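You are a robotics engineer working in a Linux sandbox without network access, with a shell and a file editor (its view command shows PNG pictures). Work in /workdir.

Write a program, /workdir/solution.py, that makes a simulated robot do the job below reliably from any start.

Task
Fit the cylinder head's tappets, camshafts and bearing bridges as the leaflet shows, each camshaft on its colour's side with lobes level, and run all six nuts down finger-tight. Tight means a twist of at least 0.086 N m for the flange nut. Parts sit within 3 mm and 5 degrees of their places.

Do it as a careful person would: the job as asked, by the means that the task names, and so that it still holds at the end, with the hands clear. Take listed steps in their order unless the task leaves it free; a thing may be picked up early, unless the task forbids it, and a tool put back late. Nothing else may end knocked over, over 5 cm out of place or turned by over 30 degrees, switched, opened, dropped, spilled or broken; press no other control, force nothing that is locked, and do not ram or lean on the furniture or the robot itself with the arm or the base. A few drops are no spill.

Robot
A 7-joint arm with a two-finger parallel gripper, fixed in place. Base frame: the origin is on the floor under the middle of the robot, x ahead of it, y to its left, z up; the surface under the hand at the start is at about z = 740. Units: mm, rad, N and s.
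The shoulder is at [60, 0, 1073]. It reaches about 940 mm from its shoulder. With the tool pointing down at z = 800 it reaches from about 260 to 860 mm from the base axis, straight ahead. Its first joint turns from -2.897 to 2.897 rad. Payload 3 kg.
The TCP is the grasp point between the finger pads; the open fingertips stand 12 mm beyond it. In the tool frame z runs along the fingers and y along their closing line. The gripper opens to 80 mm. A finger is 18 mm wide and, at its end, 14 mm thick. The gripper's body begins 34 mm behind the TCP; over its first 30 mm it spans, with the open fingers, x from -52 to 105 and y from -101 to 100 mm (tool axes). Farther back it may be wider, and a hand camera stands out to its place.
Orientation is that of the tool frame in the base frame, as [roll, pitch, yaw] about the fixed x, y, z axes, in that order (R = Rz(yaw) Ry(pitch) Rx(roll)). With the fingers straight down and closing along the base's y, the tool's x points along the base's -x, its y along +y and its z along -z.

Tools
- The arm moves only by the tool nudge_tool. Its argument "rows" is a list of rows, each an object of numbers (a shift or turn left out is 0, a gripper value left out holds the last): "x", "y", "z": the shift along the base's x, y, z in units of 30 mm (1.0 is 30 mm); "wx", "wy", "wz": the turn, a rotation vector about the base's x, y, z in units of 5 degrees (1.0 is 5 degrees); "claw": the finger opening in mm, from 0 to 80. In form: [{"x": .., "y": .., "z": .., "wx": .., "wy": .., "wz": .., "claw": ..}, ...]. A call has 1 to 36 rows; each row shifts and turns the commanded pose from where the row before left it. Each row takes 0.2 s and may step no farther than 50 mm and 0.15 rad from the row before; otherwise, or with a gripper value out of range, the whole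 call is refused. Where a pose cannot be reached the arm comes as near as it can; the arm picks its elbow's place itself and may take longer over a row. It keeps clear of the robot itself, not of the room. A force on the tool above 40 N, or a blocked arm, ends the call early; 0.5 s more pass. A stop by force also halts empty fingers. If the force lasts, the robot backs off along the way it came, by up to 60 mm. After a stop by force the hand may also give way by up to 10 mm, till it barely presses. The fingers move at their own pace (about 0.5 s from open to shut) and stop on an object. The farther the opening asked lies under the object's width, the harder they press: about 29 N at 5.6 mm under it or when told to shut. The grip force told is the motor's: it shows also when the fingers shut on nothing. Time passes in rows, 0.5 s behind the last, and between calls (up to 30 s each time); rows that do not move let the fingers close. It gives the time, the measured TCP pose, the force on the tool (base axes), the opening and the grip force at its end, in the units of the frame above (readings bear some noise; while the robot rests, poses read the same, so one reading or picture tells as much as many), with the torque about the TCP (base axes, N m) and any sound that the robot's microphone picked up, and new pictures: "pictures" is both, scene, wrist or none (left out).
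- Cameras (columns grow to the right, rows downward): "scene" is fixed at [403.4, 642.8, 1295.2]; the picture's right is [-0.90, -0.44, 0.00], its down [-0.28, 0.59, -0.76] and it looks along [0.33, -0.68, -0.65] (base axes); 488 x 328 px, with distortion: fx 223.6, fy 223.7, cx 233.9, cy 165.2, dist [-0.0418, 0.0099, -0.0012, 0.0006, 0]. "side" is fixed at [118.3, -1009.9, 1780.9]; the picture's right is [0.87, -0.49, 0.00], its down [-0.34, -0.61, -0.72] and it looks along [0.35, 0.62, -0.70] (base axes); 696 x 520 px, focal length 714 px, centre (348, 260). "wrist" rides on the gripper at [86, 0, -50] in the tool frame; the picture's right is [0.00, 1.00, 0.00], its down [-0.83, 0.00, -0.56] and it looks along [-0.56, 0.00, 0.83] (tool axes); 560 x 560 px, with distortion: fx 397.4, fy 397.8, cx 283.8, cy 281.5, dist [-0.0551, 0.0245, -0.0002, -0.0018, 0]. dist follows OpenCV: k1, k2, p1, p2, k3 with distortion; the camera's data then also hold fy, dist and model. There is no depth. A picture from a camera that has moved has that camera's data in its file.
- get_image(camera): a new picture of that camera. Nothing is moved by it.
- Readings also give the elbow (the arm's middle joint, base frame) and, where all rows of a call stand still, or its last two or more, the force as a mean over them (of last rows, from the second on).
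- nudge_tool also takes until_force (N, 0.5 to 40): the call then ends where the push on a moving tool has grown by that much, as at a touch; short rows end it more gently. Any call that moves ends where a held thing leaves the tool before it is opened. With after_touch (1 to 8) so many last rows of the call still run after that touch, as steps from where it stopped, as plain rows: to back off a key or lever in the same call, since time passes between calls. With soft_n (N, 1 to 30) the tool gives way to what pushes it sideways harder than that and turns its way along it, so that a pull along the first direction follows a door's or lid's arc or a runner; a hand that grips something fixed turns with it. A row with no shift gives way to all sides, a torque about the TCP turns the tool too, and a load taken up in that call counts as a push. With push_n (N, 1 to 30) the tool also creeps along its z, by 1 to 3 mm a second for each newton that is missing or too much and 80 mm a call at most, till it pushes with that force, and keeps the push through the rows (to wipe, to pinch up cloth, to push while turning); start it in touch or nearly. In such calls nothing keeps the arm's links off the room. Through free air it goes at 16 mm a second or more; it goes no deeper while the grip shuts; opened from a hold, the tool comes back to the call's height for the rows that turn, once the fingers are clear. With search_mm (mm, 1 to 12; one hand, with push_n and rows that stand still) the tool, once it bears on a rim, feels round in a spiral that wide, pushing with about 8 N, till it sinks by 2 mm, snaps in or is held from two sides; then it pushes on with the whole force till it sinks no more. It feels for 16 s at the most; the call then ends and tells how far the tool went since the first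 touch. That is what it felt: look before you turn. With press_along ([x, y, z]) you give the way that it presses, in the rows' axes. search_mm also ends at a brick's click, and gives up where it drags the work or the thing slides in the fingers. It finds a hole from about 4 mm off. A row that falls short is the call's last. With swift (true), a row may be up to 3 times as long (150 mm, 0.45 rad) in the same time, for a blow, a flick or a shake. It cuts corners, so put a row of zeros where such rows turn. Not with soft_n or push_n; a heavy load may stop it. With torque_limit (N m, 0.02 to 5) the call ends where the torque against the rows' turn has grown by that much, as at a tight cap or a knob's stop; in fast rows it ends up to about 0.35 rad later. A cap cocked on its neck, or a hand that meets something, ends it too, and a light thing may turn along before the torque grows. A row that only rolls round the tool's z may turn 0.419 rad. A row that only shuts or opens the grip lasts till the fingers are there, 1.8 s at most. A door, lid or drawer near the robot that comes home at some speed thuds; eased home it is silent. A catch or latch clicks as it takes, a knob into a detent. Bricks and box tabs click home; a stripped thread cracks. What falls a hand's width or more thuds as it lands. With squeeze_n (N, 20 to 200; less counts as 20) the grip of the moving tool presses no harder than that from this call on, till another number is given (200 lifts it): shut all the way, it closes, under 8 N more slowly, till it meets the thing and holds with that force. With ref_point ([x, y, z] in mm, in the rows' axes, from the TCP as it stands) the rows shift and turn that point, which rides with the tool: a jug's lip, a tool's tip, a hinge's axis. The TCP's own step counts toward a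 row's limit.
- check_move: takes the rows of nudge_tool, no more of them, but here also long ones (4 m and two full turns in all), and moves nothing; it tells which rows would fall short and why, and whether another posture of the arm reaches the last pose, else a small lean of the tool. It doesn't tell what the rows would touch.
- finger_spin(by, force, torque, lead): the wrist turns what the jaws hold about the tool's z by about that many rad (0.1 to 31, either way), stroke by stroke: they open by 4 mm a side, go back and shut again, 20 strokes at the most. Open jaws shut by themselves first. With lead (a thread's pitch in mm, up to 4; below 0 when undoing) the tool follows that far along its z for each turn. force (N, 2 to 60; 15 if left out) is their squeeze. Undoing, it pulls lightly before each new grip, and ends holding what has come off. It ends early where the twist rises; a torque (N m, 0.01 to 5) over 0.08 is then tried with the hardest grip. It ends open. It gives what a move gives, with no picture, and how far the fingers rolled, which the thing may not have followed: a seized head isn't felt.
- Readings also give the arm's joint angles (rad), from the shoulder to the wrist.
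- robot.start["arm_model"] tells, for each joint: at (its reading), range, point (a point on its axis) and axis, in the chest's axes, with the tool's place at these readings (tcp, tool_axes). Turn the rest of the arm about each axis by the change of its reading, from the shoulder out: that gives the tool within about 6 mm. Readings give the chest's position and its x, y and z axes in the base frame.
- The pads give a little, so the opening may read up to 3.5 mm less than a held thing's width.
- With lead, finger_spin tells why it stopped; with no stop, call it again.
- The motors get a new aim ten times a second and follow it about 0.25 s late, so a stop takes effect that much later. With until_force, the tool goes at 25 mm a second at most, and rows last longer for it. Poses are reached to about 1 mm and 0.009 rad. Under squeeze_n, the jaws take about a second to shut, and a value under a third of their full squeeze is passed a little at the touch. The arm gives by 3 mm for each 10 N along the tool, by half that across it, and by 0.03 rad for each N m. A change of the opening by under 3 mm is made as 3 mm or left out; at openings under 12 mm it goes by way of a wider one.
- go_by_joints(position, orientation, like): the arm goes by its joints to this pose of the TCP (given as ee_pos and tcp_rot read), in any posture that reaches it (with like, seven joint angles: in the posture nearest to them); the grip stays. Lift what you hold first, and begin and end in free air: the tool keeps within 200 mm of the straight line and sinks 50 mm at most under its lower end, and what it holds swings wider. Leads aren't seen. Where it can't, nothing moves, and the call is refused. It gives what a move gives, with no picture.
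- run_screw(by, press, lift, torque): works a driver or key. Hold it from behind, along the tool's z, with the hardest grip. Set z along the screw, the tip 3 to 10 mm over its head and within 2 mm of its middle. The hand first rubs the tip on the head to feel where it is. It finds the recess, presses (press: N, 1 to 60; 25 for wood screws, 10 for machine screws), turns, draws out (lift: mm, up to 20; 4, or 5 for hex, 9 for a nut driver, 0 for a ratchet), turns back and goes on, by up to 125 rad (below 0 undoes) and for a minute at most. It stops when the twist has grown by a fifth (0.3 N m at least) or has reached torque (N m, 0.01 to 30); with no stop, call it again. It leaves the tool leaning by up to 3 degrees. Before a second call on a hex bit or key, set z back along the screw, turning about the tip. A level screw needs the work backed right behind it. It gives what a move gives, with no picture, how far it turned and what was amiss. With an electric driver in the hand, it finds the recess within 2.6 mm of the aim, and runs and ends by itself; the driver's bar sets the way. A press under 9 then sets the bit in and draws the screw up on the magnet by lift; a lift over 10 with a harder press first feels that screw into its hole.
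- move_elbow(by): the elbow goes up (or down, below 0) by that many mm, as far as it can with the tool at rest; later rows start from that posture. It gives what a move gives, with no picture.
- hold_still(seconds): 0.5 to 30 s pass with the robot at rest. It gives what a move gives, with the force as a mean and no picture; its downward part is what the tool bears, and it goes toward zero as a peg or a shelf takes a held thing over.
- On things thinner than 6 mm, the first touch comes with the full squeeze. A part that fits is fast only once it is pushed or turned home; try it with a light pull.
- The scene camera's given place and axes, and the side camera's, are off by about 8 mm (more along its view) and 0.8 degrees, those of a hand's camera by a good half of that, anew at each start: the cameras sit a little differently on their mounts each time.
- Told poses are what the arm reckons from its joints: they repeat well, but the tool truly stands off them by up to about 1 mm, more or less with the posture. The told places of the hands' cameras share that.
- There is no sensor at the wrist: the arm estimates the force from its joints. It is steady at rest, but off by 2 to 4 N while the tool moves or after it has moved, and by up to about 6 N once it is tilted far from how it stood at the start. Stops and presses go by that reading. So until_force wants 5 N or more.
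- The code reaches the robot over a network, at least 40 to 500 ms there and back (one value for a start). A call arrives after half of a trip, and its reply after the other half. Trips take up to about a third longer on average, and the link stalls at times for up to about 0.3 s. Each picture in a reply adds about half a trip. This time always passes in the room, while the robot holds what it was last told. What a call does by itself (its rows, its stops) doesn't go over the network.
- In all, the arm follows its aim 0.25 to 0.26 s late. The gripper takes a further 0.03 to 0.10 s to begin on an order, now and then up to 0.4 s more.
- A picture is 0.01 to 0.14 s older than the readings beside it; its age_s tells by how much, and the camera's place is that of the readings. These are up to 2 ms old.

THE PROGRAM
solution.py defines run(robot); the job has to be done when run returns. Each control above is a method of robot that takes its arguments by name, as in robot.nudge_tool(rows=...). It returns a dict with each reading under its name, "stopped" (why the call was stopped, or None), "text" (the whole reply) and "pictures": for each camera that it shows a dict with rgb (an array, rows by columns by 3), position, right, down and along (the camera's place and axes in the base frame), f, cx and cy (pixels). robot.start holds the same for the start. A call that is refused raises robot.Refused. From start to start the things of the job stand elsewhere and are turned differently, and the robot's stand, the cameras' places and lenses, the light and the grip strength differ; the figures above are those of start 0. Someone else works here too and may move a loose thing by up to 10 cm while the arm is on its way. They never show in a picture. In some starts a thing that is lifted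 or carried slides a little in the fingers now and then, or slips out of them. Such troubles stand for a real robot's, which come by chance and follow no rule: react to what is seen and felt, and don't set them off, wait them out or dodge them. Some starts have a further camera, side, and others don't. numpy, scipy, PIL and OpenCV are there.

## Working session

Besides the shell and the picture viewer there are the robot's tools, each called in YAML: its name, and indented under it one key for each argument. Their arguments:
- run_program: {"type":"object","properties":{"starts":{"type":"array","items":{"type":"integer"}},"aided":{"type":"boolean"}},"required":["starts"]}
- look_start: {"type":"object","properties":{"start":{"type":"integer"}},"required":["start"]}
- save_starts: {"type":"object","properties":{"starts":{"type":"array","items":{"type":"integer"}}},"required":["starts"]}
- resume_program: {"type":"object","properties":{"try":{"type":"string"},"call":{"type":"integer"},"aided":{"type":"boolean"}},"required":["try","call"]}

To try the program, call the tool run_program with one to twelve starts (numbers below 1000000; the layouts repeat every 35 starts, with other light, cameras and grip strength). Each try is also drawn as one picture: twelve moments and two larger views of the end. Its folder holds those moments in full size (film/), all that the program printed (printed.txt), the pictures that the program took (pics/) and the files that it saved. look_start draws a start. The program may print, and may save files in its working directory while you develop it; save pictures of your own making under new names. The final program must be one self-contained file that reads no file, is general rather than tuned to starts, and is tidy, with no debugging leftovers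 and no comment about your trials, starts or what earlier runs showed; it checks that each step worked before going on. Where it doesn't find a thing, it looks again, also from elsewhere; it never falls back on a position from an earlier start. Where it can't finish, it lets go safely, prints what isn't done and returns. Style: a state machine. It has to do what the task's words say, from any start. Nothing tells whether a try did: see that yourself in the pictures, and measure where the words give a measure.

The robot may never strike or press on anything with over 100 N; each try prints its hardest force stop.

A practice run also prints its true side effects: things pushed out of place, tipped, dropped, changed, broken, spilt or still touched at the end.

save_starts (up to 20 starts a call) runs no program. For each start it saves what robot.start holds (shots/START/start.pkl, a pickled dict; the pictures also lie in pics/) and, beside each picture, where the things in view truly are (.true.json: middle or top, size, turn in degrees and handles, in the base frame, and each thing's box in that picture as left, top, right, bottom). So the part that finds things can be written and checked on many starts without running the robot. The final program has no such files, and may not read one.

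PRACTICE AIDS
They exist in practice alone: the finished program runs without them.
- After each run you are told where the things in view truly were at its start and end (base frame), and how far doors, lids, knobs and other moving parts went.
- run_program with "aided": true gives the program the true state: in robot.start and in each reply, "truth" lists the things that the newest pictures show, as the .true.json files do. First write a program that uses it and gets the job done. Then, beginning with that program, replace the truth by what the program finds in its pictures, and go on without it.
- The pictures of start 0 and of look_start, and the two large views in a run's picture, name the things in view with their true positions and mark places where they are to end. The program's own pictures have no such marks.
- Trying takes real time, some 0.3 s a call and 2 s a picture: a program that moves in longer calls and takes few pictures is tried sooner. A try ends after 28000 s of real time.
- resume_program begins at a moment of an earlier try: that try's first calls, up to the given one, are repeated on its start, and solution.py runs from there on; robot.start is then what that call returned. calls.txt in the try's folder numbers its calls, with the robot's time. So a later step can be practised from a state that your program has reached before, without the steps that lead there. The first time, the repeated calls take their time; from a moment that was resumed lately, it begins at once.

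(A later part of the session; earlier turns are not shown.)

run_program:
  starts: [420,421,422,423,424,427,429,430,431,433,435,436]

```text
start 420: the program ran to its end; ended at 516 s after 296 calls; force stops 0; side effects: none; picture: runs/023_start420/film.png
truly, at the start (base frame, mm): blue inlet camshaft middle [601.0, -408.0, 781.0], turned -79.0 degrees; wide bucket tappet middle [521.0, 308.0, 753.0], turned -87.0 degrees; wide bucket tappet middle [619.0, 159.0, 753.0], turned -91.0 degrees; wide bucket tappet middle [665.0, 240.0, 753.0], turned -89.0 degrees; wide bucket tappet middle [703.0, 45.0, 753.0], turned -86.0 degrees; red exhaust camshaft middle [673.0, -393.0, 781.0], turned -79.0 degrees; narrow bucket tappet middle [611.0, 221.0, 753.0], turned -95.0 degrees; narrow bucket tappet middle [653.0, 78.0, 753.0], turned -75.0 degrees; narrow bucket tappet middle [617.0, 302.0, 753.0], turned -92.0 degrees; narrow bucket tappet middle [721.0, 176.0, 753.0], turned -94.0 degrees; bearing bridge middle [492.0, 245.0, 751.0], turned -75.0 degrees; bearing bridge middle [439.0, 183.0, 751.0], turned -94.0 degrees; bearing bridge middle [492.0, 110.0, 751.0], turned -68.0 degrees; flange nut middle [378.0, -260.0, 746.0], turned -85.0 degrees; flange nut middle [520.0, -257.0, 746.0], turned -87.0 degrees; flange nut middle [460.0, -312.0, 746.0], turned -55.0 degrees
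truly, at the end (base frame, mm): blue inlet camshaft middle [601.0, -408.0, 781.0], turned -79.0 degrees; wide bucket tappet middle [615.0, -131.0, 835.0], turned -130.0 degrees; wide bucket tappet middle [615.0, -69.0, 835.0], turned -107.0 degrees; wide bucket tappet middle [615.0, -31.0, 835.0], turned -178.0 degrees; wide bucket tappet middle [615.0, -169.0, 835.0], turned -176.0 degrees; red exhaust camshaft middle [673.0, -393.0, 781.0], turned -79.0 degrees; narrow bucket tappet middle [628.0, 32.0, 754.0], turned -44.0 degrees; narrow bucket tappet middle [535.0, -131.0, 835.0], turned -83.0 degrees; narrow bucket tappet middle [535.0, -31.0, 835.0], turned -137.0 degrees; narrow bucket tappet middle [535.0, -69.0, 835.0], turned -123.0 degrees; bearing bridge middle [492.0, 245.0, 751.0], turned -75.0 degrees; bearing bridge middle [439.0, 183.0, 751.0], turned -94.0 degrees; bearing bridge middle [492.0, 110.0, 751.0], turned -68.0 degrees; flange nut middle [378.0, -260.0, 746.0], turned -85.0 degrees; flange nut middle [520.0, -257.0, 746.0], turned -87.0 degrees; flange nut middle [460.0, -312.0, 746.0], turned -55.0 degrees
Not done: the red tappet at [ 69. -40.] mm from the middle of the head.
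Not done: the blue camshaft at [ 0. 40.] mm from the middle of the head.
Not done: the red camshaft at [  0. -40.] mm from the middle of the head.
Not done: the bridge at [-100.    0.] mm from the middle of the head.
Not done: the bridge at [0. 0.] mm from the middle of the head.
Not done: the bridge at [100.   0.] mm from the middle of the head.
Not done: the nut at [  0. -69.] mm from the middle of the head.
Not done: the nut at [ 0. 69.] mm from the middle of the head.
Not done: the nut at [-100.  -69.] mm from the middle of the head.
Not done: the nut at [-100.   69.] mm from the middle of the head.
Not done: the nut at [100. -69.] mm from the middle of the head.
Not done: the nut at [100.  69.] mm from the middle of the head.

start 421: the program ran to its end; ended at 1585 s after 524 calls; force stops 1, the hardest at 40 N; side effects: none; picture: runs/023_start421/film.png
truly, at the start (base frame, mm): blue inlet camshaft middle [690.0, 190.0, 781.0], turned -35.0 degrees; wide bucket tappet middle [185.0, 680.0, 753.0], turned -25.0 degrees; wide bucket tappet middle [243.0, 468.0, 753.0], turned -37.0 degrees; wide bucket tappet middle [322.0, 543.0, 753.0], turned -77.0 degrees; wide bucket tappet middle [447.0, 583.0, 753.0], turned -47.0 degrees; red exhaust camshaft middle [733.0, 250.0, 781.0], turned -35.0 degrees; narrow bucket tappet middle [288.0, 500.0, 753.0], turned -61.0 degrees; narrow bucket tappet middle [529.0, 511.0, 753.0], turned -61.0 degrees; narrow bucket tappet middle [299.0, 634.0, 753.0], turned -23.0 degrees; narrow bucket tappet middle [371.0, 466.0, 753.0], turned -79.0 degrees; bearing bridge middle [155.0, 546.0, 751.0], turned -36.0 degrees; bearing bridge middle [178.0, 487.0, 751.0], turned -46.0 degrees; bearing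 bridge middle [268.0, 354.0, 751.0], turned -36.0 degrees; flange nut middle [436.0, 135.0, 746.0], turned -80.0 degrees; flange nut middle [544.0, -11.0, 746.0], turned -36.0 degrees; flange nut middle [662.0, -19.0, 746.0], turned -61.0 degrees
truly, at the end (base frame, mm): blue inlet camshaft middle [497.0, 372.0, 864.0], turned -45.0 degrees; wide bucket tappet middle [554.0, 315.0, 835.0], turned -70.0 degrees; wide bucket tappet middle [527.0, 342.0, 835.0], turned -68.0 degrees; wide bucket tappet middle [457.0, 413.0, 835.0], turned -165.0 degrees; wide bucket tappet middle [484.0, 386.0, 835.0], turned -130.0 degrees; red exhaust camshaft middle [441.0, 315.0, 864.0], turned -45.0 degrees; narrow bucket tappet middle [427.0, 330.0, 835.0], turned -111.0 degrees; narrow bucket tappet middle [498.0, 259.0, 835.0], turned -151.0 degrees; narrow bucket tappet middle [400.0, 357.0, 835.0], turned -54.0 degrees; bearing bridge middle [477.0, 336.0, 875.0], turned 135.0 degrees; bearing bridge middle [548.0, 265.0, 875.0], turned -46.0 degrees; bearing bridge middle [406.0, 407.0, 875.0], turned -45.0 degrees; flange nut middle [499.0, 216.0, 892.0], turned -85.0 degrees; flange nut middle [455.0, 455.0, 892.0], turned -47.0 degrees; flange nut middle [526.0, 385.0, 892.0], turned -97.0 degrees; flange nut middle [429.0, 287.0, 892.0], turned -84.0 degrees

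start 422: the program ran to its end; ended at 1762 s after 504 calls; force stops 0; side effects: none; picture: runs/023_start422/film.png
truly, at the start (base frame, mm): blue inlet camshaft middle [691.0, 172.0, 781.0], turned -21.0 degrees; wide bucket tappet middle [213.0, 623.0, 753.0], turned -62.0 degrees; wide bucket tappet middle [301.0, 531.0, 753.0], turned -69.0 degrees; wide bucket tappet middle [345.0, 677.0, 753.0], turned -28.0 degrees; wide bucket tappet middle [514.0, 561.0, 753.0], turned -57.0 degrees; red exhaust camshaft middle [718.0, 241.0, 781.0], turned -21.0 degrees; narrow bucket tappet middle [282.0, 602.0, 753.0], turned -46.0 degrees; narrow bucket tappet middle [471.0, 526.0, 753.0], turned -48.0 degrees; narrow bucket tappet middle [224.0, 699.0, 753.0], turned -26.0 degrees; narrow bucket tappet middle [447.0, 603.0, 753.0], turned -25.0 degrees; bearing bridge middle [151.0, 503.0, 751.0], turned -55.0 degrees; bearing bridge middle [193.0, 472.0, 751.0], turned -42.0 degrees; bearing bridge middle [251.0, 388.0, 751.0], turned -22.0 degrees; flange nut middle [545.0, 151.0, 746.0], turned -74.0 degrees; flange nut middle [572.0, 44.0, 746.0], turned -37.0 degrees; flange nut middle [635.0, -21.0, 746.0], turned -73.0 degrees
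truly, at the end (base frame, mm): blue inlet camshaft middle [497.0, 373.0, 864.0], turned -45.0 degrees; wide bucket tappet middle [484.0, 386.0, 835.0], turned -91.0 degrees; wide bucket tappet middle [457.0, 413.0, 835.0], turned -159.0 degrees; wide bucket tappet middle [527.0, 342.0, 835.0], turned -57.0 degrees; wide bucket tappet middle [555.0, 315.0, 835.0], turned 47.0 degrees; red exhaust camshaft middle [441.0, 316.0, 864.0], turned -45.0 degrees; narrow bucket tappet middle [427.0, 330.0, 835.0], turned -77.0 degrees; narrow bucket tappet middle [471.0, 286.0, 835.0], turned 133.0 degrees; narrow bucket tappet middle [400.0, 357.0, 835.0], turned -70.0 degrees; narrow bucket tappet middle [498.0, 259.0, 835.0], turned 35.0 degrees; bearing bridge middle [407.0, 407.0, 875.0], turned 135.0 degrees; bearing bridge middle [477.0, 336.0, 875.0], turned 135.0 degrees; bearing bridge middle [548.0, 265.0, 875.0], turned 135.0 degrees; flange nut middle [499.0, 216.0, 892.0], turned -81.0 degrees; flange nut middle [455.0, 455.0, 892.0], turned 39.0 degrees; flange nut middle [526.0, 385.0, 892.0], turned -83.0 degrees

start 423: the program ran to its end; ended at 1541 s after 483 calls; force stops 0; side effects: none; picture: runs/023_start423/film.png
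truly, at the start (base frame, mm): blue inlet camshaft middle [681.0, 208.0, 781.0], turned -30.0 degrees; wide bucket tappet middle [157.0, 722.0, 753.0], turned -44.0 degrees; wide bucket tappet middle [172.0, 602.0, 753.0], turned -57.0 degrees; wide bucket tappet middle [367.0, 685.0, 753.0], turned -18.0 degrees; wide bucket tappet middle [460.0, 594.0, 753.0], turned -14.0 degrees; red exhaust camshaft middle [718.0, 272.0, 781.0], turned -30.0 degrees; narrow bucket tappet middle [222.0, 665.0, 753.0], turned -55.0 degrees; narrow bucket tappet middle [332.0, 611.0, 753.0], turned -71.0 degrees; narrow bucket tappet middle [331.0, 748.0, 753.0], turned -18.0 degrees; narrow bucket tappet middle [396.0, 627.0, 753.0], turned -10.0 degrees; bearing bridge middle [82.0, 625.0, 751.0], turned -71.0 degrees; bearing bridge middle [199.0, 444.0, 751.0], turned -40.0 degrees; bearing bridge middle [179.0, 526.0, 751.0], turned -55.0 degrees; flange nut middle [471.0, 213.0, 746.0], turned -28.0 degrees; flange nut middle [414.0, 181.0, 746.0], turned -71.0 degrees; flange nut middle [470.0, 160.0, 746.0], turned -79.0 degrees
truly, at the end (base frame, mm): blue inlet camshaft middle [426.0, 443.0, 864.0], turned -45.0 degrees; wide bucket tappet middle [386.0, 484.0, 835.0], turned -136.0 degrees; wide bucket tappet middle [413.0, 456.0, 835.0], turned -87.0 degrees; wide bucket tappet middle [457.0, 413.0, 835.0], turned -33.0 degrees; wide bucket tappet middle [484.0, 386.0, 835.0], turned -74.0 degrees; red exhaust camshaft middle [370.0, 386.0, 864.0], turned -45.0 degrees; narrow bucket tappet middle [330.0, 427.0, 835.0], turned -101.0 degrees; narrow bucket tappet middle [427.0, 329.0, 835.0], turned -105.0 degrees; narrow bucket tappet middle [400.0, 357.0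, 835.0], turned 12.0 degrees; bearing bridge middle [406.0, 407.0, 875.0], turned 135.0 degrees; bearing bridge middle [336.0, 477.0, 875.0], turned -44.0 degrees; bearing bridge middle [477.0, 336.0, 875.0], turned 135.0 degrees; flange nut middle [287.0, 429.0, 892.0], turned 95.0 degrees; flange nut middle [429.0, 287.0, 892.0], turned -84.0 degrees; flange nut middle [526.0, 385.0, 892.0], turned -84.0 degrees; flange nut middle [358.0, 358.0, 892.0], turned 36.0 degrees

start 424: the program ran to its end; ended at 1485 s after 823 calls; force stops 0; side effects: none; picture: runs/023_start424/film.png
truly, at the start (base frame, mm): blue inlet camshaft middle [689.0, 107.0, 781.0], turned -44.0 degrees; wide bucket tappet middle [303.0, 663.0, 753.0], turned -24.0 degrees; wide bucket tappet middle [309.0, 467.0, 753.0], turned -23.0 degrees; wide bucket tappet middle [497.0, 587.0, 753.0], turned -43.0 degrees; wide bucket tappet middle [427.0, 480.0, 753.0], turned -59.0 degrees; red exhaust camshaft middle [741.0, 160.0, 781.0], turned -44.0 degrees; narrow bucket tappet middle [204.0, 532.0, 753.0], turned -79.0 degrees; narrow bucket tappet middle [397.0, 418.0, 753.0], turned -47.0 degrees; narrow bucket tappet middle [385.0, 613.0, 753.0], turned -7.0 degrees; narrow bucket tappet middle [248.0, 501.0, 753.0], turned -22.0 degrees; bearing bridge middle [110.0, 451.0, 751.0], turned -21.0 degrees; bearing bridge middle [166.0, 389.0, 751.0], turned -35.0 degrees; bearing bridge middle [258.0, 324.0, 751.0], turned -72.0 degrees; flange nut middle [551.0, 103.0, 746.0], turned -28.0 degrees; flange nut middle [610.0, 95.0, 746.0], turned -36.0 degrees; flange nut middle [591.0, -37.0, 746.0], turned -78.0 degrees
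truly, at the end (base frame, mm): blue inlet camshaft middle [497.0, 302.0, 864.0], turned -45.0 degrees; wide bucket tappet middle [484.0, 315.0, 835.0], turned -54.0 degrees; wide bucket tappet middle [457.0, 342.0, 835.0], turned -97.0 degrees; wide bucket tappet middle [554.0, 245.0, 835.0], turned -102.0 degrees; wide bucket tappet middle [528.0, 272.0, 835.0], turned -75.0 degrees; red exhaust camshaft middle [441.0, 245.0, 864.0], turned -45.0 degrees; narrow bucket tappet middle [400.0, 286.0, 835.0], turned -123.0 degrees; narrow bucket tappet middle [498.0, 188.0, 835.0], turned -62.0 degrees; narrow bucket tappet middle [427.0, 259.0, 835.0], turned -53.0 degrees; narrow bucket tappet middle [471.0, 215.0, 835.0], turned 158.0 degrees; bearing bridge middle [548.0, 194.0, 875.0], turned -45.0 degrees; bearing bridge middle [477.0, 266.0, 875.0], turned 135.0 degrees; bearing bridge middle [406.0, 337.0, 875.0], turned -45.0 degrees; flange nut middle [551.0, 103.0, 746.0], turned -28.0 degrees; flange nut middle [610.0, 95.0, 746.0], turned -36.0 degrees; flange nut middle [499.0, 146.0, 892.0], turned -77.0 degrees
Not done: the nut at [  0. -69.] mm from the middle of the head.
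Not done: the nut at [ 0. 69.] mm from the middle of the head.
Not done: the nut at [-100.  -69.] mm from the middle of the head.
Not done: the nut at [100.  69.] mm from the middle of the head.

start 427: the program ran to its end; ended at 1865 s after 768 calls; force stops 0; side effects: none; picture: runs/023_start427/film.png
truly, at the start (base frame, mm): blue inlet camshaft middle [761.0, 167.0, 781.0], turned -51.0 degrees; wide bucket tappet middle [190.0, 663.0, 753.0], turned -51.0 degrees; wide bucket tappet middle [305.0, 543.0, 753.0], turned -39.0 degrees; wide bucket tappet middle [347.0, 699.0, 753.0], turned -68.0 degrees; wide bucket tappet middle [412.0, 530.0, 753.0], turned -13.0 degrees; red exhaust camshaft middle [818.0, 214.0, 781.0], turned -51.0 degrees; narrow bucket tappet middle [289.0, 616.0, 753.0], turned -25.0 degrees; narrow bucket tappet middle [375.0, 453.0, 753.0], turned -65.0 degrees; narrow bucket tappet middle [240.0, 699.0, 753.0], turned -48.0 degrees; narrow bucket tappet middle [253.0, 580.0, 753.0], turned -49.0 degrees; bearing bridge middle [109.0, 522.0, 751.0], turned -45.0 degrees; bearing bridge middle [185.0, 485.0, 751.0], turned -49.0 degrees; bearing bridge middle [252.0, 378.0, 751.0], turned -67.0 degrees; flange nut middle [646.0, 156.0, 746.0], turned -49.0 degrees; flange nut middle [598.0, 213.0, 746.0], turned -38.0 degrees; flange nut middle [574.0, -11.0, 746.0], turned -49.0 degrees
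truly, at the end (base frame, mm): blue inlet camshaft middle [497.0, 372.0, 864.0], turned -45.0 degrees; wide bucket tappet middle [484.0, 386.0, 835.0], turned -121.0 degrees; wide bucket tappet middle [457.0, 413.0, 835.0], turned 94.0 degrees; wide bucket tappet middle [527.0, 342.0, 835.0], turned -67.0 degrees; wide bucket tappet middle [554.0, 315.0, 835.0], turned -45.0 degrees; red exhaust camshaft middle [441.0, 316.0, 864.0], turned -45.0 degrees; narrow bucket tappet middle [427.0, 330.0, 835.0], turned -72.0 degrees; narrow bucket tappet middle [498.0, 259.0, 835.0], turned -80.0 degrees; narrow bucket tappet middle [400.0, 357.0, 835.0], turned -92.0 degrees; narrow bucket tappet middle [471.0, 286.0, 835.0], turned 143.0 degrees; bearing bridge middle [478.0, 336.0, 875.0], turned 135.0 degrees; bearing bridge middle [549.0, 265.0, 875.0], turned -45.0 degrees; bearing bridge middle [407.0, 407.0, 875.0], turned -45.0 degrees; flange nut middle [429.0, 287.0, 892.0], turned -77.0 degrees; flange nut middle [601.0, 212.0, 746.0], turned 0.0 degrees; flange nut middle [358.0, 358.0, 892.0], turned -17.0 degrees
Not done: the nut at [100.  69.] mm from the middle of the head.

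start 429: the program ran to its end; ended at 1800 s after 597 calls; force stops 0; side effects: none; picture: runs/023_start429/film.png
truly, at the start (base frame, mm): blue inlet camshaft middle [680.0, 135.0, 781.0], turned -36.0 degrees; wide bucket tappet middle [233.0, 742.0, 753.0], turned -70.0 degrees; wide bucket tappet middle [263.0, 551.0, 753.0], turned -30.0 degrees; wide bucket tappet middle [256.0, 662.0, 753.0], turned -62.0 degrees; wide bucket tappet middle [363.0, 513.0, 753.0], turned -52.0 degrees; red exhaust camshaft middle [724.0, 194.0, 781.0], turned -36.0 degrees; narrow bucket tappet middle [205.0, 611.0, 753.0], turned -54.0 degrees; narrow bucket tappet middle [308.0, 439.0, 753.0], turned -55.0 degrees; narrow bucket tappet middle [173.0, 698.0, 753.0], turned -38.0 degrees; narrow bucket tappet middle [183.0, 561.0, 753.0], turned -46.0 degrees; bearing bridge middle [71.0, 521.0, 751.0], turned -67.0 degrees; bearing bridge middle [140.0, 453.0, 751.0], turned -43.0 degrees; bearing bridge middle [185.0, 400.0, 751.0], turned -24.0 degrees; flange nut middle [335.0, 130.0, 746.0], turned -8.0 degrees; flange nut middle [386.0, 90.0, 746.0], turned -41.0 degrees; flange nut middle [521.0, -18.0, 746.0], turned -71.0 degrees
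truly, at the end (base frame, mm): blue inlet camshaft middle [427.0, 373.0, 864.0], turned -45.0 degrees; wide bucket tappet middle [386.0, 413.0, 835.0], turned -145.0 degrees; wide bucket tappet middle [413.0, 386.0, 835.0], turned -46.0 degrees; wide bucket tappet middle [457.0, 342.0, 835.0], turned -91.0 degrees; red exhaust camshaft middle [370.0, 316.0, 864.0], turned -45.0 degrees; narrow bucket tappet middle [400.0, 286.0, 835.0], turned -147.0 degrees; narrow bucket tappet middle [356.0, 330.0, 835.0], turned -121.0 degrees; narrow bucket tappet middle [329.0, 357.0, 835.0], turned -152.0 degrees; bearing bridge middle [406.0, 337.0, 875.0], turned 135.0 degrees; bearing bridge middle [478.0, 265.0, 875.0], turned -45.0 degrees; bearing bridge middle [336.0, 407.0, 875.0], turned -45.0 degrees; flange nut middle [526.0, 314.0, 892.0], turned 36.0 degrees; flange nut middle [455.0, 385.0, 892.0], turned -24.0 degrees; flange nut middle [358.0, 287.0, 892.0], turned -76.0 degrees; flange nut middle [287.0, 358.0, 892.0], turned -17.0 degrees; flange nut middle [429.0, 216.0, 892.0], turned -85.0 degrees

start 430: the program ran to its end; ended at 1473 s after 729 calls; force stops 0; side effects: none; picture: runs/023_start430/film.png
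truly, at the start (base frame, mm): blue inlet camshaft middle [797.0, 132.0, 781.0], turned -45.0 degrees; wide bucket tappet middle [491.0, 686.0, 753.0], turned -47.0 degrees; wide bucket tappet middle [441.0, 495.0, 753.0], turned -44.0 degrees; wide bucket tappet middle [543.0, 725.0, 753.0], turned -37.0 degrees; wide bucket tappet middle [585.0, 592.0, 753.0], turned -56.0 degrees; red exhaust camshaft middle [850.0, 184.0, 781.0], turned -45.0 degrees; narrow bucket tappet middle [443.0, 632.0, 753.0], turned -35.0 degrees; narrow bucket tappet middle [524.0, 476.0, 753.0], turned -54.0 degrees; narrow bucket tappet middle [376.0, 621.0, 753.0], turned -66.0 degrees; narrow bucket tappet middle [552.0, 520.0, 753.0], turned -76.0 degrees; bearing bridge middle [299.0, 514.0, 751.0], turned -44.0 degrees; bearing bridge middle [323.0, 447.0, 751.0], turned -46.0 degrees; bearing bridge middle [442.0, 378.0, 751.0], turned -58.0 degrees; flange nut middle [664.0, 46.0, 746.0], turned -14.0 degrees; flange nut middle [714.0, -20.0, 746.0], turned -47.0 degrees; flange nut middle [803.0, -45.0, 746.0], turned -61.0 degrees
truly, at the end (base frame, mm): blue inlet camshaft middle [639.0, 372.0, 864.0], turned -45.0 degrees; wide bucket tappet middle [669.0, 342.0, 835.0], turned 39.0 degrees; wide bucket tappet middle [598.0, 413.0, 835.0], turned -119.0 degrees; wide bucket tappet middle [696.0, 315.0, 835.0], turned -111.0 degrees; wide bucket tappet middle [625.0, 386.0, 835.0], turned -118.0 degrees; red exhaust camshaft middle [590.0, 308.0, 870.0], turned -45.0 degrees; narrow bucket tappet middle [568.0, 329.0, 835.0], turned -66.0 degrees; narrow bucket tappet middle [613.0, 286.0, 835.0], turned -96.0 degrees; narrow bucket tappet middle [542.0, 356.0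, 835.0], turned 180.0 degrees; bearing bridge middle [690.0, 265.0, 875.0], turned -45.0 degrees; bearing bridge middle [383.0, 432.0, 751.0], turned -47.0 degrees; bearing bridge middle [619.0, 336.0, 879.0], turned -45.0 degrees; flange nut middle [664.0, 46.0, 746.0], turned -14.0 degrees; flange nut middle [714.0, -20.0, 746.0], turned -47.0 degrees; flange nut middle [803.0, -45.0, 746.0], turned -61.0 degrees; flange nut middle [633.0, 141.0, 746.0], turned -44.0 degrees
Not done: the bridge at [-100.    0.] mm from the middle of the head.
Not done: the bridge at [0. 0.] mm from the middle of the head.
Not done: the nut at [  0. -69.] mm from the middle of the head.
Not done: the nut at [ 0. 69.] mm from the middle of the head.
Not done: the nut at [-100.  -69.] mm from the middle of the head.
Not done: the nut at [-100.   69.] mm from the middle of the head.
Not done: the nut at [100. -69.] mm from the middle of the head.
Not done: the nut at [100.  69.] mm from the middle of the head.

start 431: the program ran to its end; ended at 1459 s after 482 calls; force stops 0; side effects: none; picture: runs/023_start431/film.png
truly, at the start (base frame, mm): blue inlet camshaft middle [572.0, -392.0, 781.0], turned -64.0 degrees; wide bucket tappet middle [532.0, 336.0, 753.0], turned -58.0 degrees; wide bucket tappet middle [560.0, 210.0, 753.0], turned -84.0 degrees; wide bucket tappet middle [688.0, 246.0, 753.0], turned -110.0 degrees; wide bucket tappet middle [650.0, 80.0, 753.0], turned -118.0 degrees; red exhaust camshaft middle [639.0, -359.0, 781.0], turned -64.0 degrees; narrow bucket tappet middle [604.0, 300.0, 753.0], turned -106.0 degrees; narrow bucket tappet middle [437.0, 173.0, 753.0], turned -118.0 degrees; narrow bucket tappet middle [504.0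, 394.0, 753.0], turned -101.0 degrees; narrow bucket tappet middle [652.0, 173.0, 753.0], turned -105.0 degrees; bearing bridge middle [411.0, 300.0, 751.0], turned -79.0 degrees; bearing bridge middle [433.0, 223.0, 751.0], turned -94.0 degrees; bearing bridge middle [401.0, 118.0, 751.0], turned -97.0 degrees; flange nut middle [391.0, -242.0, 746.0], turned -86.0 degrees; flange nut middle [413.0, -356.0, 746.0], turned -95.0 degrees; flange nut middle [321.0, -385.0, 746.0], turned -68.0 degrees
truly, at the end (base frame, mm): blue inlet camshaft middle [565.0, -38.0, 864.0], turned -90.0 degrees; wide bucket tappet middle [565.0, -119.0, 835.0], turned -147.0 degrees; wide bucket tappet middle [565.0, -19.0, 835.0], turned -160.0 degrees; wide bucket tappet middle [565.0, 19.0, 835.0], turned -142.0 degrees; wide bucket tappet middle [565.0, -81.0, 835.0], turned 62.0 degrees; red exhaust camshaft middle [485.0, -38.0, 864.0], turned -90.0 degrees; narrow bucket tappet middle [485.0, 19.0, 835.0], turned -151.0 degrees; narrow bucket tappet middle [485.0, -119.0, 835.0], turned -150.0 degrees; narrow bucket tappet middle [485.0, -19.0, 835.0], turned -161.0 degrees; narrow bucket tappet middle [485.0, -81.0, 835.0], turned -136.0 degrees; bearing bridge middle [525.0, -151.0, 875.0], turned -90.0 degrees; bearing bridge middle [525.0, -50.0, 875.0], turned 90.0 degrees; bearing bridge middle [525.0, 50.0, 875.0], turned -90.0 degrees; flange nut middle [456.0, -50.0, 892.0], turned -62.0 degrees; flange nut middle [594.0, -150.0, 892.0], turned -7.0 degrees; flange nut middle [456.0, 50.0, 892.0], turned 73.0 degrees

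start 433: the program ran to its end; ended at 1494 s after 455 calls; force stops 0; side effects: none; picture: runs/023_start433/film.png
truly, at the start (base frame, mm): blue inlet camshaft middle [633.0, -415.0, 781.0], turned -76.0 degrees; wide bucket tappet middle [498.0, 226.0, 753.0], turned -74.0 degrees; wide bucket tappet middle [552.0, 189.0, 753.0], turned -89.0 degrees; wide bucket tappet middle [739.0, 252.0, 753.0], turned -63.0 degrees; wide bucket tappet middle [757.0, -3.0, 753.0], turned -90.0 degrees; red exhaust camshaft middle [705.0, -397.0, 781.0], turned -76.0 degrees; narrow bucket tappet middle [600.0, 252.0, 753.0], turned -66.0 degrees; narrow bucket tappet middle [593.0, 49.0, 753.0], turned -115.0 degrees; narrow bucket tappet middle [644.0, 354.0, 753.0], turned -88.0 degrees; narrow bucket tappet middle [611.0, 105.0, 753.0], turned -83.0 degrees; bearing bridge middle [462.0, 289.0, 751.0], turned -92.0 degrees; bearing bridge middle [437.0, 66.0, 751.0], turned -94.0 degrees; bearing bridge middle [493.0, 128.0, 751.0], turned -101.0 degrees; flange nut middle [537.0, -249.0, 746.0], turned -71.0 degrees; flange nut middle [435.0, -289.0, 746.0], turned -68.0 degrees; flange nut middle [543.0, -354.0, 746.0], turned -66.0 degrees
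truly, at the end (base frame, mm): blue inlet camshaft middle [615.0, -89.0, 864.0], turned -90.0 degrees; wide bucket tappet middle [615.0, -131.0, 835.0], turned -104.0 degrees; wide bucket tappet middle [615.0, -69.0, 835.0], turned -120.0 degrees; wide bucket tappet middle [615.0, -31.0, 835.0], turned -151.0 degrees; wide bucket tappet middle [615.0, -169.0, 835.0], turned -135.0 degrees; red exhaust camshaft middle [535.0, -88.0, 864.0], turned -90.0 degrees; narrow bucket tappet middle [535.0, -69.0, 835.0], turned -111.0 degrees; narrow bucket tappet middle [535.0, -31.0, 835.0], turned -148.0 degrees; narrow bucket tappet middle [535.0, -131.0, 835.0], turned -114.0 degrees; bearing bridge middle [575.0, -100.0, 875.0], turned 89.0 degrees; bearing bridge middle [575.0, -200.0, 875.0], turned -90.0 degrees; bearing bridge middle [575.0, 1.0, 875.0], turned -90.0 degrees; flange nut middle [644.0, -200.0, 892.0], turned -67.0 degrees; flange nut middle [506.0, -100.0, 892.0], turned -66.0 degrees; flange nut middle [506.0, -200.0, 892.0], turned -70.0 degrees; flange nut middle [644.0, 0.0, 892.0], turned 112.0 degrees

start 435: the program ran to its end; ended at 1670 s after 534 calls; force stops 0; side effects: none; picture: runs/023_start435/film.png
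truly, at the start (base frame, mm): blue inlet camshaft middle [650.0, 217.0, 781.0], turned -20.0 degrees; wide bucket tappet middle [117.0, 694.0, 753.0], turned -24.0 degrees; wide bucket tappet middle [254.0, 620.0, 753.0], turned -36.0 degrees; wide bucket tappet middle [369.0, 667.0, 753.0], turned -50.0 degrees; wide bucket tappet middle [321.0, 529.0, 753.0], turned -34.0 degrees; red exhaust camshaft middle [675.0, 286.0, 781.0], turned -20.0 degrees; narrow bucket tappet middle [214.0, 583.0, 753.0], turned -56.0 degrees; narrow bucket tappet middle [440.0, 597.0, 753.0], turned -55.0 degrees; narrow bucket tappet middle [249.0, 830.0, 753.0], turned -69.0 degrees; narrow bucket tappet middle [347.0, 608.0, 753.0], turned -25.0 degrees; bearing bridge middle [54.0, 567.0, 751.0], turned -66.0 degrees; bearing bridge middle [104.0, 528.0, 751.0], turned -46.0 degrees; bearing bridge middle [166.0, 475.0, 751.0], turned -23.0 degrees; flange nut middle [401.0, 181.0, 746.0], turned -14.0 degrees; flange nut middle [473.0, 116.0, 746.0], turned -50.0 degrees; flange nut middle [514.0, 24.0, 746.0], turned -38.0 degrees
truly, at the end (base frame, mm): blue inlet camshaft middle [427.0, 443.0, 864.0], turned -45.0 degrees; wide bucket tappet middle [413.0, 457.0, 835.0], turned -54.0 degrees; wide bucket tappet middle [386.0, 484.0, 835.0], turned -110.0 degrees; wide bucket tappet middle [457.0, 413.0, 835.0], turned -36.0 degrees; red exhaust camshaft middle [370.0, 386.0, 864.0], turned -45.0 degrees; narrow bucket tappet middle [330.0, 427.0, 835.0], turned 64.0 degrees; narrow bucket tappet middle [356.0, 400.0, 835.0], turned -128.0 degrees; narrow bucket tappet middle [427.0, 330.0, 835.0], turned -9.0 degrees; bearing bridge middle [407.0, 406.0, 875.0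], turned -45.0 degrees; bearing bridge middle [478.0, 336.0, 875.0], turned -45.0 degrees; bearing bridge middle [336.0, 477.0, 875.0], turned -44.0 degrees; flange nut middle [385.0, 526.0, 892.0], turned 37.0 degrees; flange nut middle [526.0, 385.0, 892.0], turned -23.0 degrees; flange nut middle [287.0, 429.0, 892.0], turned -25.0 degrees; flange nut middle [429.0, 287.0, 892.0], turned -39.0 degrees; flange nut middle [455.0, 455.0, 892.0], turned -24.0 degrees

start 436: the program ran to its end; ended at 1440 s after 461 calls; force stops 0; side effects: none; picture: runs/023_start436/film.png
truly, at the start (base frame, mm): blue inlet camshaft middle [753.0, 136.0, 781.0], turned -36.0 degrees; wide bucket tappet middle [181.0, 675.0, 753.0], turned -26.0 degrees; wide bucket tappet middle [443.0, 602.0, 753.0], turned -29.0 degrees; wide bucket tappet middle [367.0, 701.0, 753.0], turned -35.0 degrees; wide bucket tappet middle [503.0, 517.0, 753.0], turned -49.0 degrees; red exhaust camshaft middle [797.0, 196.0, 781.0], turned -36.0 degrees; narrow bucket tappet middle [289.0, 514.0, 753.0], turned -41.0 degrees; narrow bucket tappet middle [415.0, 528.0, 753.0], turned -19.0 degrees; narrow bucket tappet middle [257.0, 624.0, 753.0], turned -74.0 degrees; narrow bucket tappet middle [349.0, 438.0, 753.0], turned -28.0 degrees; bearing bridge middle [128.0, 526.0, 751.0], turned -42.0 degrees; bearing bridge middle [198.0, 485.0, 751.0], turned -47.0 degrees; bearing bridge middle [225.0, 414.0, 751.0], turned -57.0 degrees; flange nut middle [552.0, 173.0, 746.0], turned -67.0 degrees; flange nut middle [618.0, 35.0, 746.0], turned -18.0 degrees; flange nut middle [613.0, -23.0, 746.0], turned -21.0 degrees
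truly, at the end (base frame, mm): blue inlet camshaft middle [497.0, 373.0, 864.0], turned -45.0 degrees; wide bucket tappet middle [457.0, 413.0, 835.0], turned -131.0 degrees; wide bucket tappet middle [484.0, 386.0, 835.0], turned -44.0 degrees; wide bucket tappet middle [527.0, 342.0, 835.0], turned -63.0 degrees; wide bucket tappet middle [554.0, 315.0, 835.0], turned -154.0 degrees; red exhaust camshaft middle [441.0, 316.0, 864.0], turned -45.0 degrees; narrow bucket tappet middle [427.0, 329.0, 835.0], turned -71.0 degrees; narrow bucket tappet middle [471.0, 285.0, 835.0], turned -103.0 degrees; narrow bucket tappet middle [400.0, 356.0, 835.0], turned 136.0 degrees; bearing bridge middle [407.0, 406.0, 875.0], turned -45.0 degrees; bearing bridge middle [548.0, 265.0, 875.0], turned -46.0 degrees; bearing bridge middle [477.0, 336.0, 875.0], turned 135.0 degrees; flange nut middle [597.0, 314.0, 892.0], turned -84.0 degrees; flange nut middle [455.0, 455.0, 892.0], turned 96.0 degrees; flange nut middle [429.0, 287.0, 892.0], turned -23.0 degrees; flange nut middle [499.0, 216.0, 892.0], turned -24.0 degrees
```

```bash
cd /workdir && ./rep 023 110 9
```

```text
== 023_start420 nd=12 cam  nutz  
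244 LOST red tappet [-98.2 18.1 54 ]
257 leads q0.46 s2.37 [-192 86 -88] t12 | q0.44 s2.00 [-134 55 -89] t176 
292 examined q0.42 s1.64 [-190.3 85.4 -87.6] t11
306 examined q0.54 s2.38 [-131.7 53.2 -86.1] t91 | q0.34 s1.49 [-119.8 43.8 -86.5] t97 
324 MISSED red tappet [-178.6 77.9 -87 ]
372 == SEARCH
402 == SEARCH
446 == SEARCH
== 023_start421 nd=0 cam -1.3 -0.2  nutz -0.4 -0.5 -0.5 -0.6 -0.7 -1.2  
212 LOST red tappet [-250.8 -18.4 -56.7]
225 leads q0.68 s3.10 [-249 -19 -87] t2 | q0.52 s1.63 [-63 -65 11] t91 
258 examined q0.67 s2.90 [-248.9 -19.3 -88.1] t1
290 LOST red tappet [-167.4 16.5 -57.1]
304 leads q0.71 s3.14 [-168 17 -88] t1 | q0.24 s1.71 [-95 147 -63] t3 
337 examined q0.68 s2.86 [-167.9 17.5 -88.1] t1
923 STOP stopped in row 5: the force on the tool passed its limit at 40 N (the readings are from after the sto
923 search gap 7.31 [-2.5 0.8 -7.3][0.5 -0.1 0.2] stopped in row 5: the force on the tool passed its limit at 
923 search gap 7.31 [-2.5  0.8 -7.3][ 0.5 -0.1  0.2] stopped
== 023_start422 nd=0 cam -0. 0.2  nutz 0. 0.1 0.1 0.1 -0.2 -0.1  
573 MISSED bridge [-372.8 -128.7 -89 ]
== 023_start423 nd=0 cam -1.1 -0.5  nutz -0.2 0.2 -0.2 0.3 0.1 0.2  
236 LOST red tappet [-196.8 91.3 -58.4]
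251 leads q0.84 s3.37 [-196 92 -87] t2 | q0.34 s1.77 [-71 72 11] t178 
286 examined q0.78 s3.15 [-196.6 91.5 -87 ] t0
845 MISSED nut [182.7 -91.2 -94 ]
== 023_start424 nd=4 cam 0.6 -0.1  nutz 0.1 0.  
214 MISSED red tappet [-328.9 5.4 -87 ]
512 == PUT_BACK
535 examined q0.81 s3.11 [292.6 -131.9 -94 ] t0
585 == PUT_BACK
609 examined q0.77 s3.08 [297.7 -35.5 -94.2] t0
657 == PUT_BACK
679 examined q0.84 s3.17 [291.1 -131.4 -94.3] t0
726 == PUT_BACK
749 examined q0.77 s3.05 [299 -35.6 -94.2] t0
491 search gap 9.65 [ 1.4 -0.9 -9.7][-0.   0.1 -0.5] stopped
501 search gap 9.44 [ 1.1 -0.7 -9.4][ 0.1 -0.4 -0.4] stopped
511 search gap 9.59 [ 0.9 -1.2 -9.6][ 0.1 -0.5 -0.3] stopped
563 search gap 9.15 [ 1.  -1.1 -9.2][ 0.2 -0.  -0.2] stopped
== 023_start427 nd=1 cam 0.3 0.7  nutz 0.2 0. 0. 0. 0.1  
92 LOST blue tappet [-287.7 59.3 -25.2]
106 leads q0.48 s2.58 [-380 14 -89] t172 | q0.21 s1.37 [-385 -61 -65] t176 
138 examined q0.46 s2.34 [-377.4 15.2 -87.4] t180
138 move blue tappet [-377.4 15.2 -87 ] aside c18.7 [111.5 -28 0 ] -> aside 90 [-245 -70 -81.5] [-105 49 0]
176 examined q0.67 s2.65 [-246.1 -73.6 -84.1] t90
176 move blue tappet [-246.1 -73.6 -84 ] aside c7.3 [-149.4 -28 0 ] -> aside 0 [-245 -70 -83.7] [-105 49 0]
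214 examined q0.76 s3.10 [-245 -70.3 -86.6] t0
1416 MISSED nut [174 0.6 -94.6]
1445 MISSED nut [174.2 0.4 -94.2]
== 023_start429 nd=0 cam -0. 0.3  nutz -0.2 -0.1 0.1 -0.1 -0.5 -0.5  
221 LOST red tappet [-418.8 89.9 -54.9]
237 leads q0.37 s1.81 [-435 118 -86] t97 | q0.22 s1.58 [-325 12 -64] t4 
269 examined q0.55 s2.40 [-438.5 113.2 -85.9] t90
269 move red tappet [-438.5 113.2 -86 ] aside c17.3 [85.8 -0 -0 ] -> aside 90 [-385 105 -86] [-164.9 -0 -0 ]
313 examined q0.62 s2.50 [-385.1 108.7 -86.1] t89
313 move red tappet [-385.1 108.7 -86 ] aside c8.4 [149.6 46 -0 ] -> aside 0 [-385 105 -84.2] [75.1 -31 0 ]
355 examined q0.64 s2.87 [-385.1 103.9 -87.2] t1
423 LOST red tappet [-257.8 55.3 -33.3]
439 leads q0.66 s3.03 [-292 55 -86] t4 | q0.19 s1.57 [-343 -45 -65] t177 
== 023_start430 nd=8 cam 1.2 -0.6  nutz  
164 move blue tappet [-328.7 222.2 -87 ] aside c11.5 [-135 35 -0] -> aside 0.0 [-280 105 -87] [-105 35 0]
321 LOST blue camshaft [180.6 -5.9 70.1]
335 leads q0.48 s1.97 [231 34 -40] t11 | q0.25 s1.40 [231 35 -52] t142
375 examined q0.55 s2.12 [230.4 34.2 -39.5] t13
432 == SEARCH
528 LOST bridge [-314.1 -76 -36.1]
550 leads q0.59 s2.72 [-234 -51 -88] t1 | q0.54 s2.70 [-334 -92 -87] t0
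590 examined q0.69 s2.89 [-234.2 -51.1 -89 ] t1 | q0.15 s1.66 [-188.2 -73.5 -90.7] t0 
631 LOST bridge [-1.2 -0.4 90.4]
1310 search gap 20.24 [ -4.8   0.7 -19.7][0.4 0.2 1.7] stopp
1324 search gap 20.82 [ -4.6   0.6 -20.3][ 0.2 -0.3  0.2] st
1334 search gap 20.19 [ -5.    0.  -19.6][-0.2  0.1  0. ] st
1402 search gap 21.48 [  0.1   1.  -21.5][-0.2  0.5 -0.1] st
== 023_start431 nd=0 cam -0.6 0.5  nutz 0. 0.1 0.1 -0.1 0.3 0.  
139 LOST blue tappet [-385 7.3 -56.9]
153 leads q0.82 s3.34 [-385 6 -88] t1
185 examined q0.77 s3.13 [-384.7 6.6 -87 ] t0
== 023_start433 nd=0 cam 0.7 1.2  nutz -0.1 0.2 -0. -0.3 -0.2 -0.8  
== 023_start435 nd=0 cam -1.3 -0.3  nutz 0. -0.6 -0. -0.5 -0.4 -0.2  
159 move blue tappet [-146.9 26 -87 ] aside c10.6 [-30 -27 0] -> aside 0.0 [-175 0 -87] [15 -27 0]
245 MISSED red tappet [-183.9 100.5 -87 ]
324 move red tappet [-410.7 187.9 -87 ] aside c9.6 [75 -27 0] -> aside 0.0 [-385 105 -87] [135 -27 -0]
488 LOST bridge [-248 -91.2 -22.4]
508 leads q0.63 s2.89 [-270 -100 -88] t1
550 examined q0.69 s2.99 [-269.7 -100 -88.8] t1 | q0.09 s1.31 [-204.3 -93 -34 ] t50 
== 023_start436 nd=0 cam -0.2 1.  nutz 0.3 0.4 0.3 0.3 0.2 0.8  
161 search gap 4.80 [-0.2 -1.2 -4.8][ 0.1 -0.6 -1.9] None
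```

```bash
cd /workdir && ./n 023_start424 440 520 140 | grep -v '#' | grep -vE "settled|head"; ./n 023_start424 520 1500 120 | grep -E "insert|search|spin|move" | cut -c1-95 | head -40
```

```text
442 down 0.00 [-0.3 1.3 -1.9][-0. 0. -0.3]
444 grip 17.90 22.50
445 held bridge q0.90 [1.7 0.1 -1.8][0. -0. 0.2] w 17.90
449 held bridge q0.92 [1.7 0.1 -1.9][-0. -0.1 0.2] w 17.90
449 align [2.6 -1.1 0.7][0.1 0.1 0.3] 2.81
450 held bridge q0.92 [1.6 0. -2. ][-0. -0.2 0.2] w 17.90
450 align [-0.5 0.2 0.3][0.1 0.2 0.3] 0.48
455 insert gap 4.78 [0.9 -0.5 -4.8][-0. -0.1 0.3] [-1.0, 0.3, 0.2]
458 verify bridge q0.80 [-0.5 -0.5 0.9][-0.3 -0. 0.1] 
462 verify blue camshaft q0.82 [-0.4 -0.1 -0.4][0.6 0.1 0.1] 
464 verify red camshaft q0.87 [-0.2 0.1 -0.5][-0.1 0.2 0.1] 
464 move nut [294.2 -132.7 -94. ] fit c1.1 [73.4 -0. 0. ] -> [0. -69. 52.] [120. -0. -0.]
470 peek q0.97 [-0.1 -0. -0.3][0. 0. -0.9]
474 down 0.00 [-0.2 0.7 -3.7][-0. -0.2 -0.3]
476 grip 12.50 23.00
477 held nut q1.00 [0.8 0. -1.6][-0. -0.1 -0. ] w 12.50
481 held nut q0.93 [1.5 0. -2.2][0. 0. -0.] w 12.50
481 align [1.3 -0.5 1.6][-0.2 -0.1 0.3] 1.37
482 held nut q0.92 [1.7 0. -2.3][0. 0.2 -0. ] w 12.50
482 align [0.2 0.1 0.6][0.1 0.1 -0.2] 0.19
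486 insert gap 9.85 [1.5 -0.8 -9.9][-0.1 -0.1 0.2] [1.4, 1.6, 2.4]
491 STOP stopped in row 5: it sank and bears again, or is held from two sides; the commanded pose is now the measured one [428.6, 216.4, 910
491 search gap 9.65 [1.4 -0.9 -9.7][-0. 0.1 -0.5] stopped in row 5: it sank and bears again, or is held from two sides; the commanded pose i
492 held nut q0.88 [1.7 0. -2.3][0. 0. -0.] w 12.50
492 align [1.1 -0.7 -2.5][-0. 0.1 0.1] 1.31
493 held nut q0.91 [1.7 0. -2.4][0. 0.1 -0. ] w 12.50
493 align [-0.2 0.2 -0.2][-0. 0. 0.1] 0.30
495 insert gap 9.84 [1.3 -0.7 -9.8][0. -0. -0.] [1.9, -1.1, 1.5]
501 STOP stopped in row 5: it sank and bears again, or is held from two sides; the commanded pose is now the measured one [428.8, 216.4, 910
501 search gap 9.44 [1.1 -0.7 -9.4][0.1 -0.4 -0.4] stopped in row 5: it sank and bears again, or is held from two sides; the commanded pose 
502 held nut q0.95 [2. 0. -2.5][0. -0.1 -0.1] w 12.50
502 align [0.9 -0.6 -1.8][-0. -0.1 -0.1] 1.07
504 held nut q0.93 [2.1 0. -2.5][0. -0.2 -0.1] w 12.50
504 align [-0. 0. -0.1][-0. -0. -0.1] 0.06
506 insert gap 9.99 [1.2 -1.1 -10. ][0. 0.1 0.1] [2.5, 0.8, 3.9]
511 STOP stopped in row 5: it sank and bears again, or is held from two sides; the commanded pose is now the measured one [429.0, 216.9, 909
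511 search gap 9.59 [0.9 -1.2 -9.6][0.1 -0.5 -0.3] stopped in row 5: it sank and bears again, or is held from two sides; the commanded pose 
517 held nut q1.00 [2.2 0. -2.4][-0. -0.7 -0.1] w 12.50
535 move nut [296.7 -34.9 -94. ] fit c1.2 [-67.7 -0. -0. ] -> [0. -69. 52.] [120. -0. -0.]
540 move nut [296.9 -34.8 -94.3] fit c0.7 [-63.3 -0. 0. ] -> [0. -69. 52.] [120. -0. -0.]
557 insert gap 9.45 [1. -1.1 -9.5][-0.1 0.5 0. ] [3.0, 1.8, 1.8]
563 search gap 9.15 [1. -1.1 -9.2][0.2 -0. -0.2] stopped in row 5: it sank and bears again, or 
567 insert gap 10.01 [1.6 -0.8 -10. ][-0.1 -0. 0.3] [1.8, 0.1, 1.4]
573 search gap 9.21 [1.4 -1.1 -9.2][0. -0.4 -0.2] stopped in row 5: it sank and bears again, or
578 insert gap 9.97 [1.4 -0.8 -10. ][-0. 0. -0.1] [0.7, 0.7, 1.1]
584 search gap 9.27 [1.9 -0.8 -9.3][-0. -0.3 -0.2] stopped in row 5: it sank and bears again, o
609 move nut [292.6 -131.9 -94. ] fit c1.3 [134.8 0. 0. ] -> [0. 69. 52.] [120. -0. -0.]
632 insert gap 10.14 [1. -0.7 -10.2][-0. -0.2 -0. ] [1.4, 0.4, 3.6]
638 search gap 9.74 [1.3 -0.7 -9.8][0.3 -0.5 -0. ] stopped in row 5: it sank and bears again, o
642 insert gap 9.85 [0.7 -0.4 -9.9][-0. 0.3 -0. ] [1.9, -0.9, 2.8]
646 search gap 9.75 [0.7 -0.3 -9.8][0.4 -0.2 -0. ] stopped in row 5: it sank and bears again, o
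651 insert gap 9.81 [1.1 -0.5 -9.8][-0.2 -0.2 -0.1] [2.9, -0.2, 1.6]
656 search gap 9.61 [1.1 -0.5 -9.6][-0.1 -0.2 -0. ] stopped in row 5: it sank and bears again, 
679 move nut [297.7 -35.5 -94. ] fit c1.2 [-61.5 0. 0. ] -> [0. 69. 52.] [120. -0. -0.]
701 insert gap 9.74 [1.3 -0.8 -9.7][0. 0.1 0.2] [0.2, 1.2, 1.4]
705 search gap 9.54 [1.3 -0.7 -9.5][0.5 -0.5 0.2] stopped in row 5: it sank and bears again, or
710 insert gap 9.67 [1.6 -0.8 -9.7][-0.2 0.2 -0.1] [1.6, 1.7, 2.7]
715 search gap 9.17 [2.2 -0.8 -9.2][0.1 -0.4 -0.2] stopped in row 5: it sank and bears again, o
720 insert gap 9.95 [1.2 -0.7 -10. ][0. -0. 0.4] [1.2, -0.6, 0.6]
725 search gap 9.75 [1.3 -0.7 -9.8][-0. -0.1 0.3] stopped in row 5: it sank and bears again, or
749 move nut [291.1 -131.4 -94. ] fit c1.3 [134. 0. 0.] -> [-100. -69. 52.] [120. -0. -0.]
769 insert gap 10.21 [1.4 -0.8 -10.2][-0. 0.2 0.2] [3.9, 0.2, 2.1]
774 search gap 10.01 [1.4 -0.8 -10. ][0.1 -0.2 -0.1] stopped in row 5: it sank and bears again,
778 insert gap 10.47 [1.1 -0.7 -10.4][-0. -0. 0.3] [3.7, 1.4, 0.5]
784 search gap 10.27 [1.1 -0.7 -10.2][-0.1 -0.2 0.2] stopped in row 5: it sank and bears again,
790 insert gap 10.48 [1.9 -0.8 -10.4][-0. 0.1 0.1] [2.6, 1.4, 2.3]
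795 search gap 9.78 [1.4 -0.8 -9.8][-0. 0.4 -0.5] stopped in row 5: it sank and bears again, or
819 move nut [386.3 -67.9 -94. ] fit c1.2 [-68.4 -0. 0. ] -> [-100. -69. 52.] [120. -0. -0.]
839 insert gap 10.72 [1.2 -0.7 -10.7][0. -0. 0.2] [0.3, 0.2, 1.5]
844 search gap 10.62 [1.2 -0.7 -10.6][0.1 -0.3 0. ] stopped in row 5: it sank and bears again, 
848 insert gap 10.09 [1.6 -0.8 -10.1][-0.1 0.1 -0.1] [1.5, 0.1, 1.2]
854 search gap 9.89 [1.6 -0.8 -9.9][-0.1 -0.2 -0.2] stopped in row 5: it sank and bears again, 
860 insert gap 10.14 [1.9 -0.4 -10.1][-0.1 -0.2 0.2] [0.7, -0.2, 1.8]
865 search gap 9.84 [1.7 -0.4 -9.8][0.2 -0.5 -0.2] stopped in row 5: it sank and bears again, o
891 move nut [288.4 -131.4 -94. ] fit c1.1 [133.8 0. 0. ] -> [-100. 69. 52.] [-180. -0. -0.]
911 insert gap 10.07 [2. -0.3 -10.1][-0.4 -0. -0.2] [0.1, 0.2, 1.9]
917 search gap 9.87 [2. -0.3 -9.9][-0.3 -0. 0.2] stopped in row 5: it sank and bears again, or 
922 insert gap 10.00 [1.4 -0.7 -10. ][-0. 0. 0.2] [2.6, 0.2, 2.3]
```

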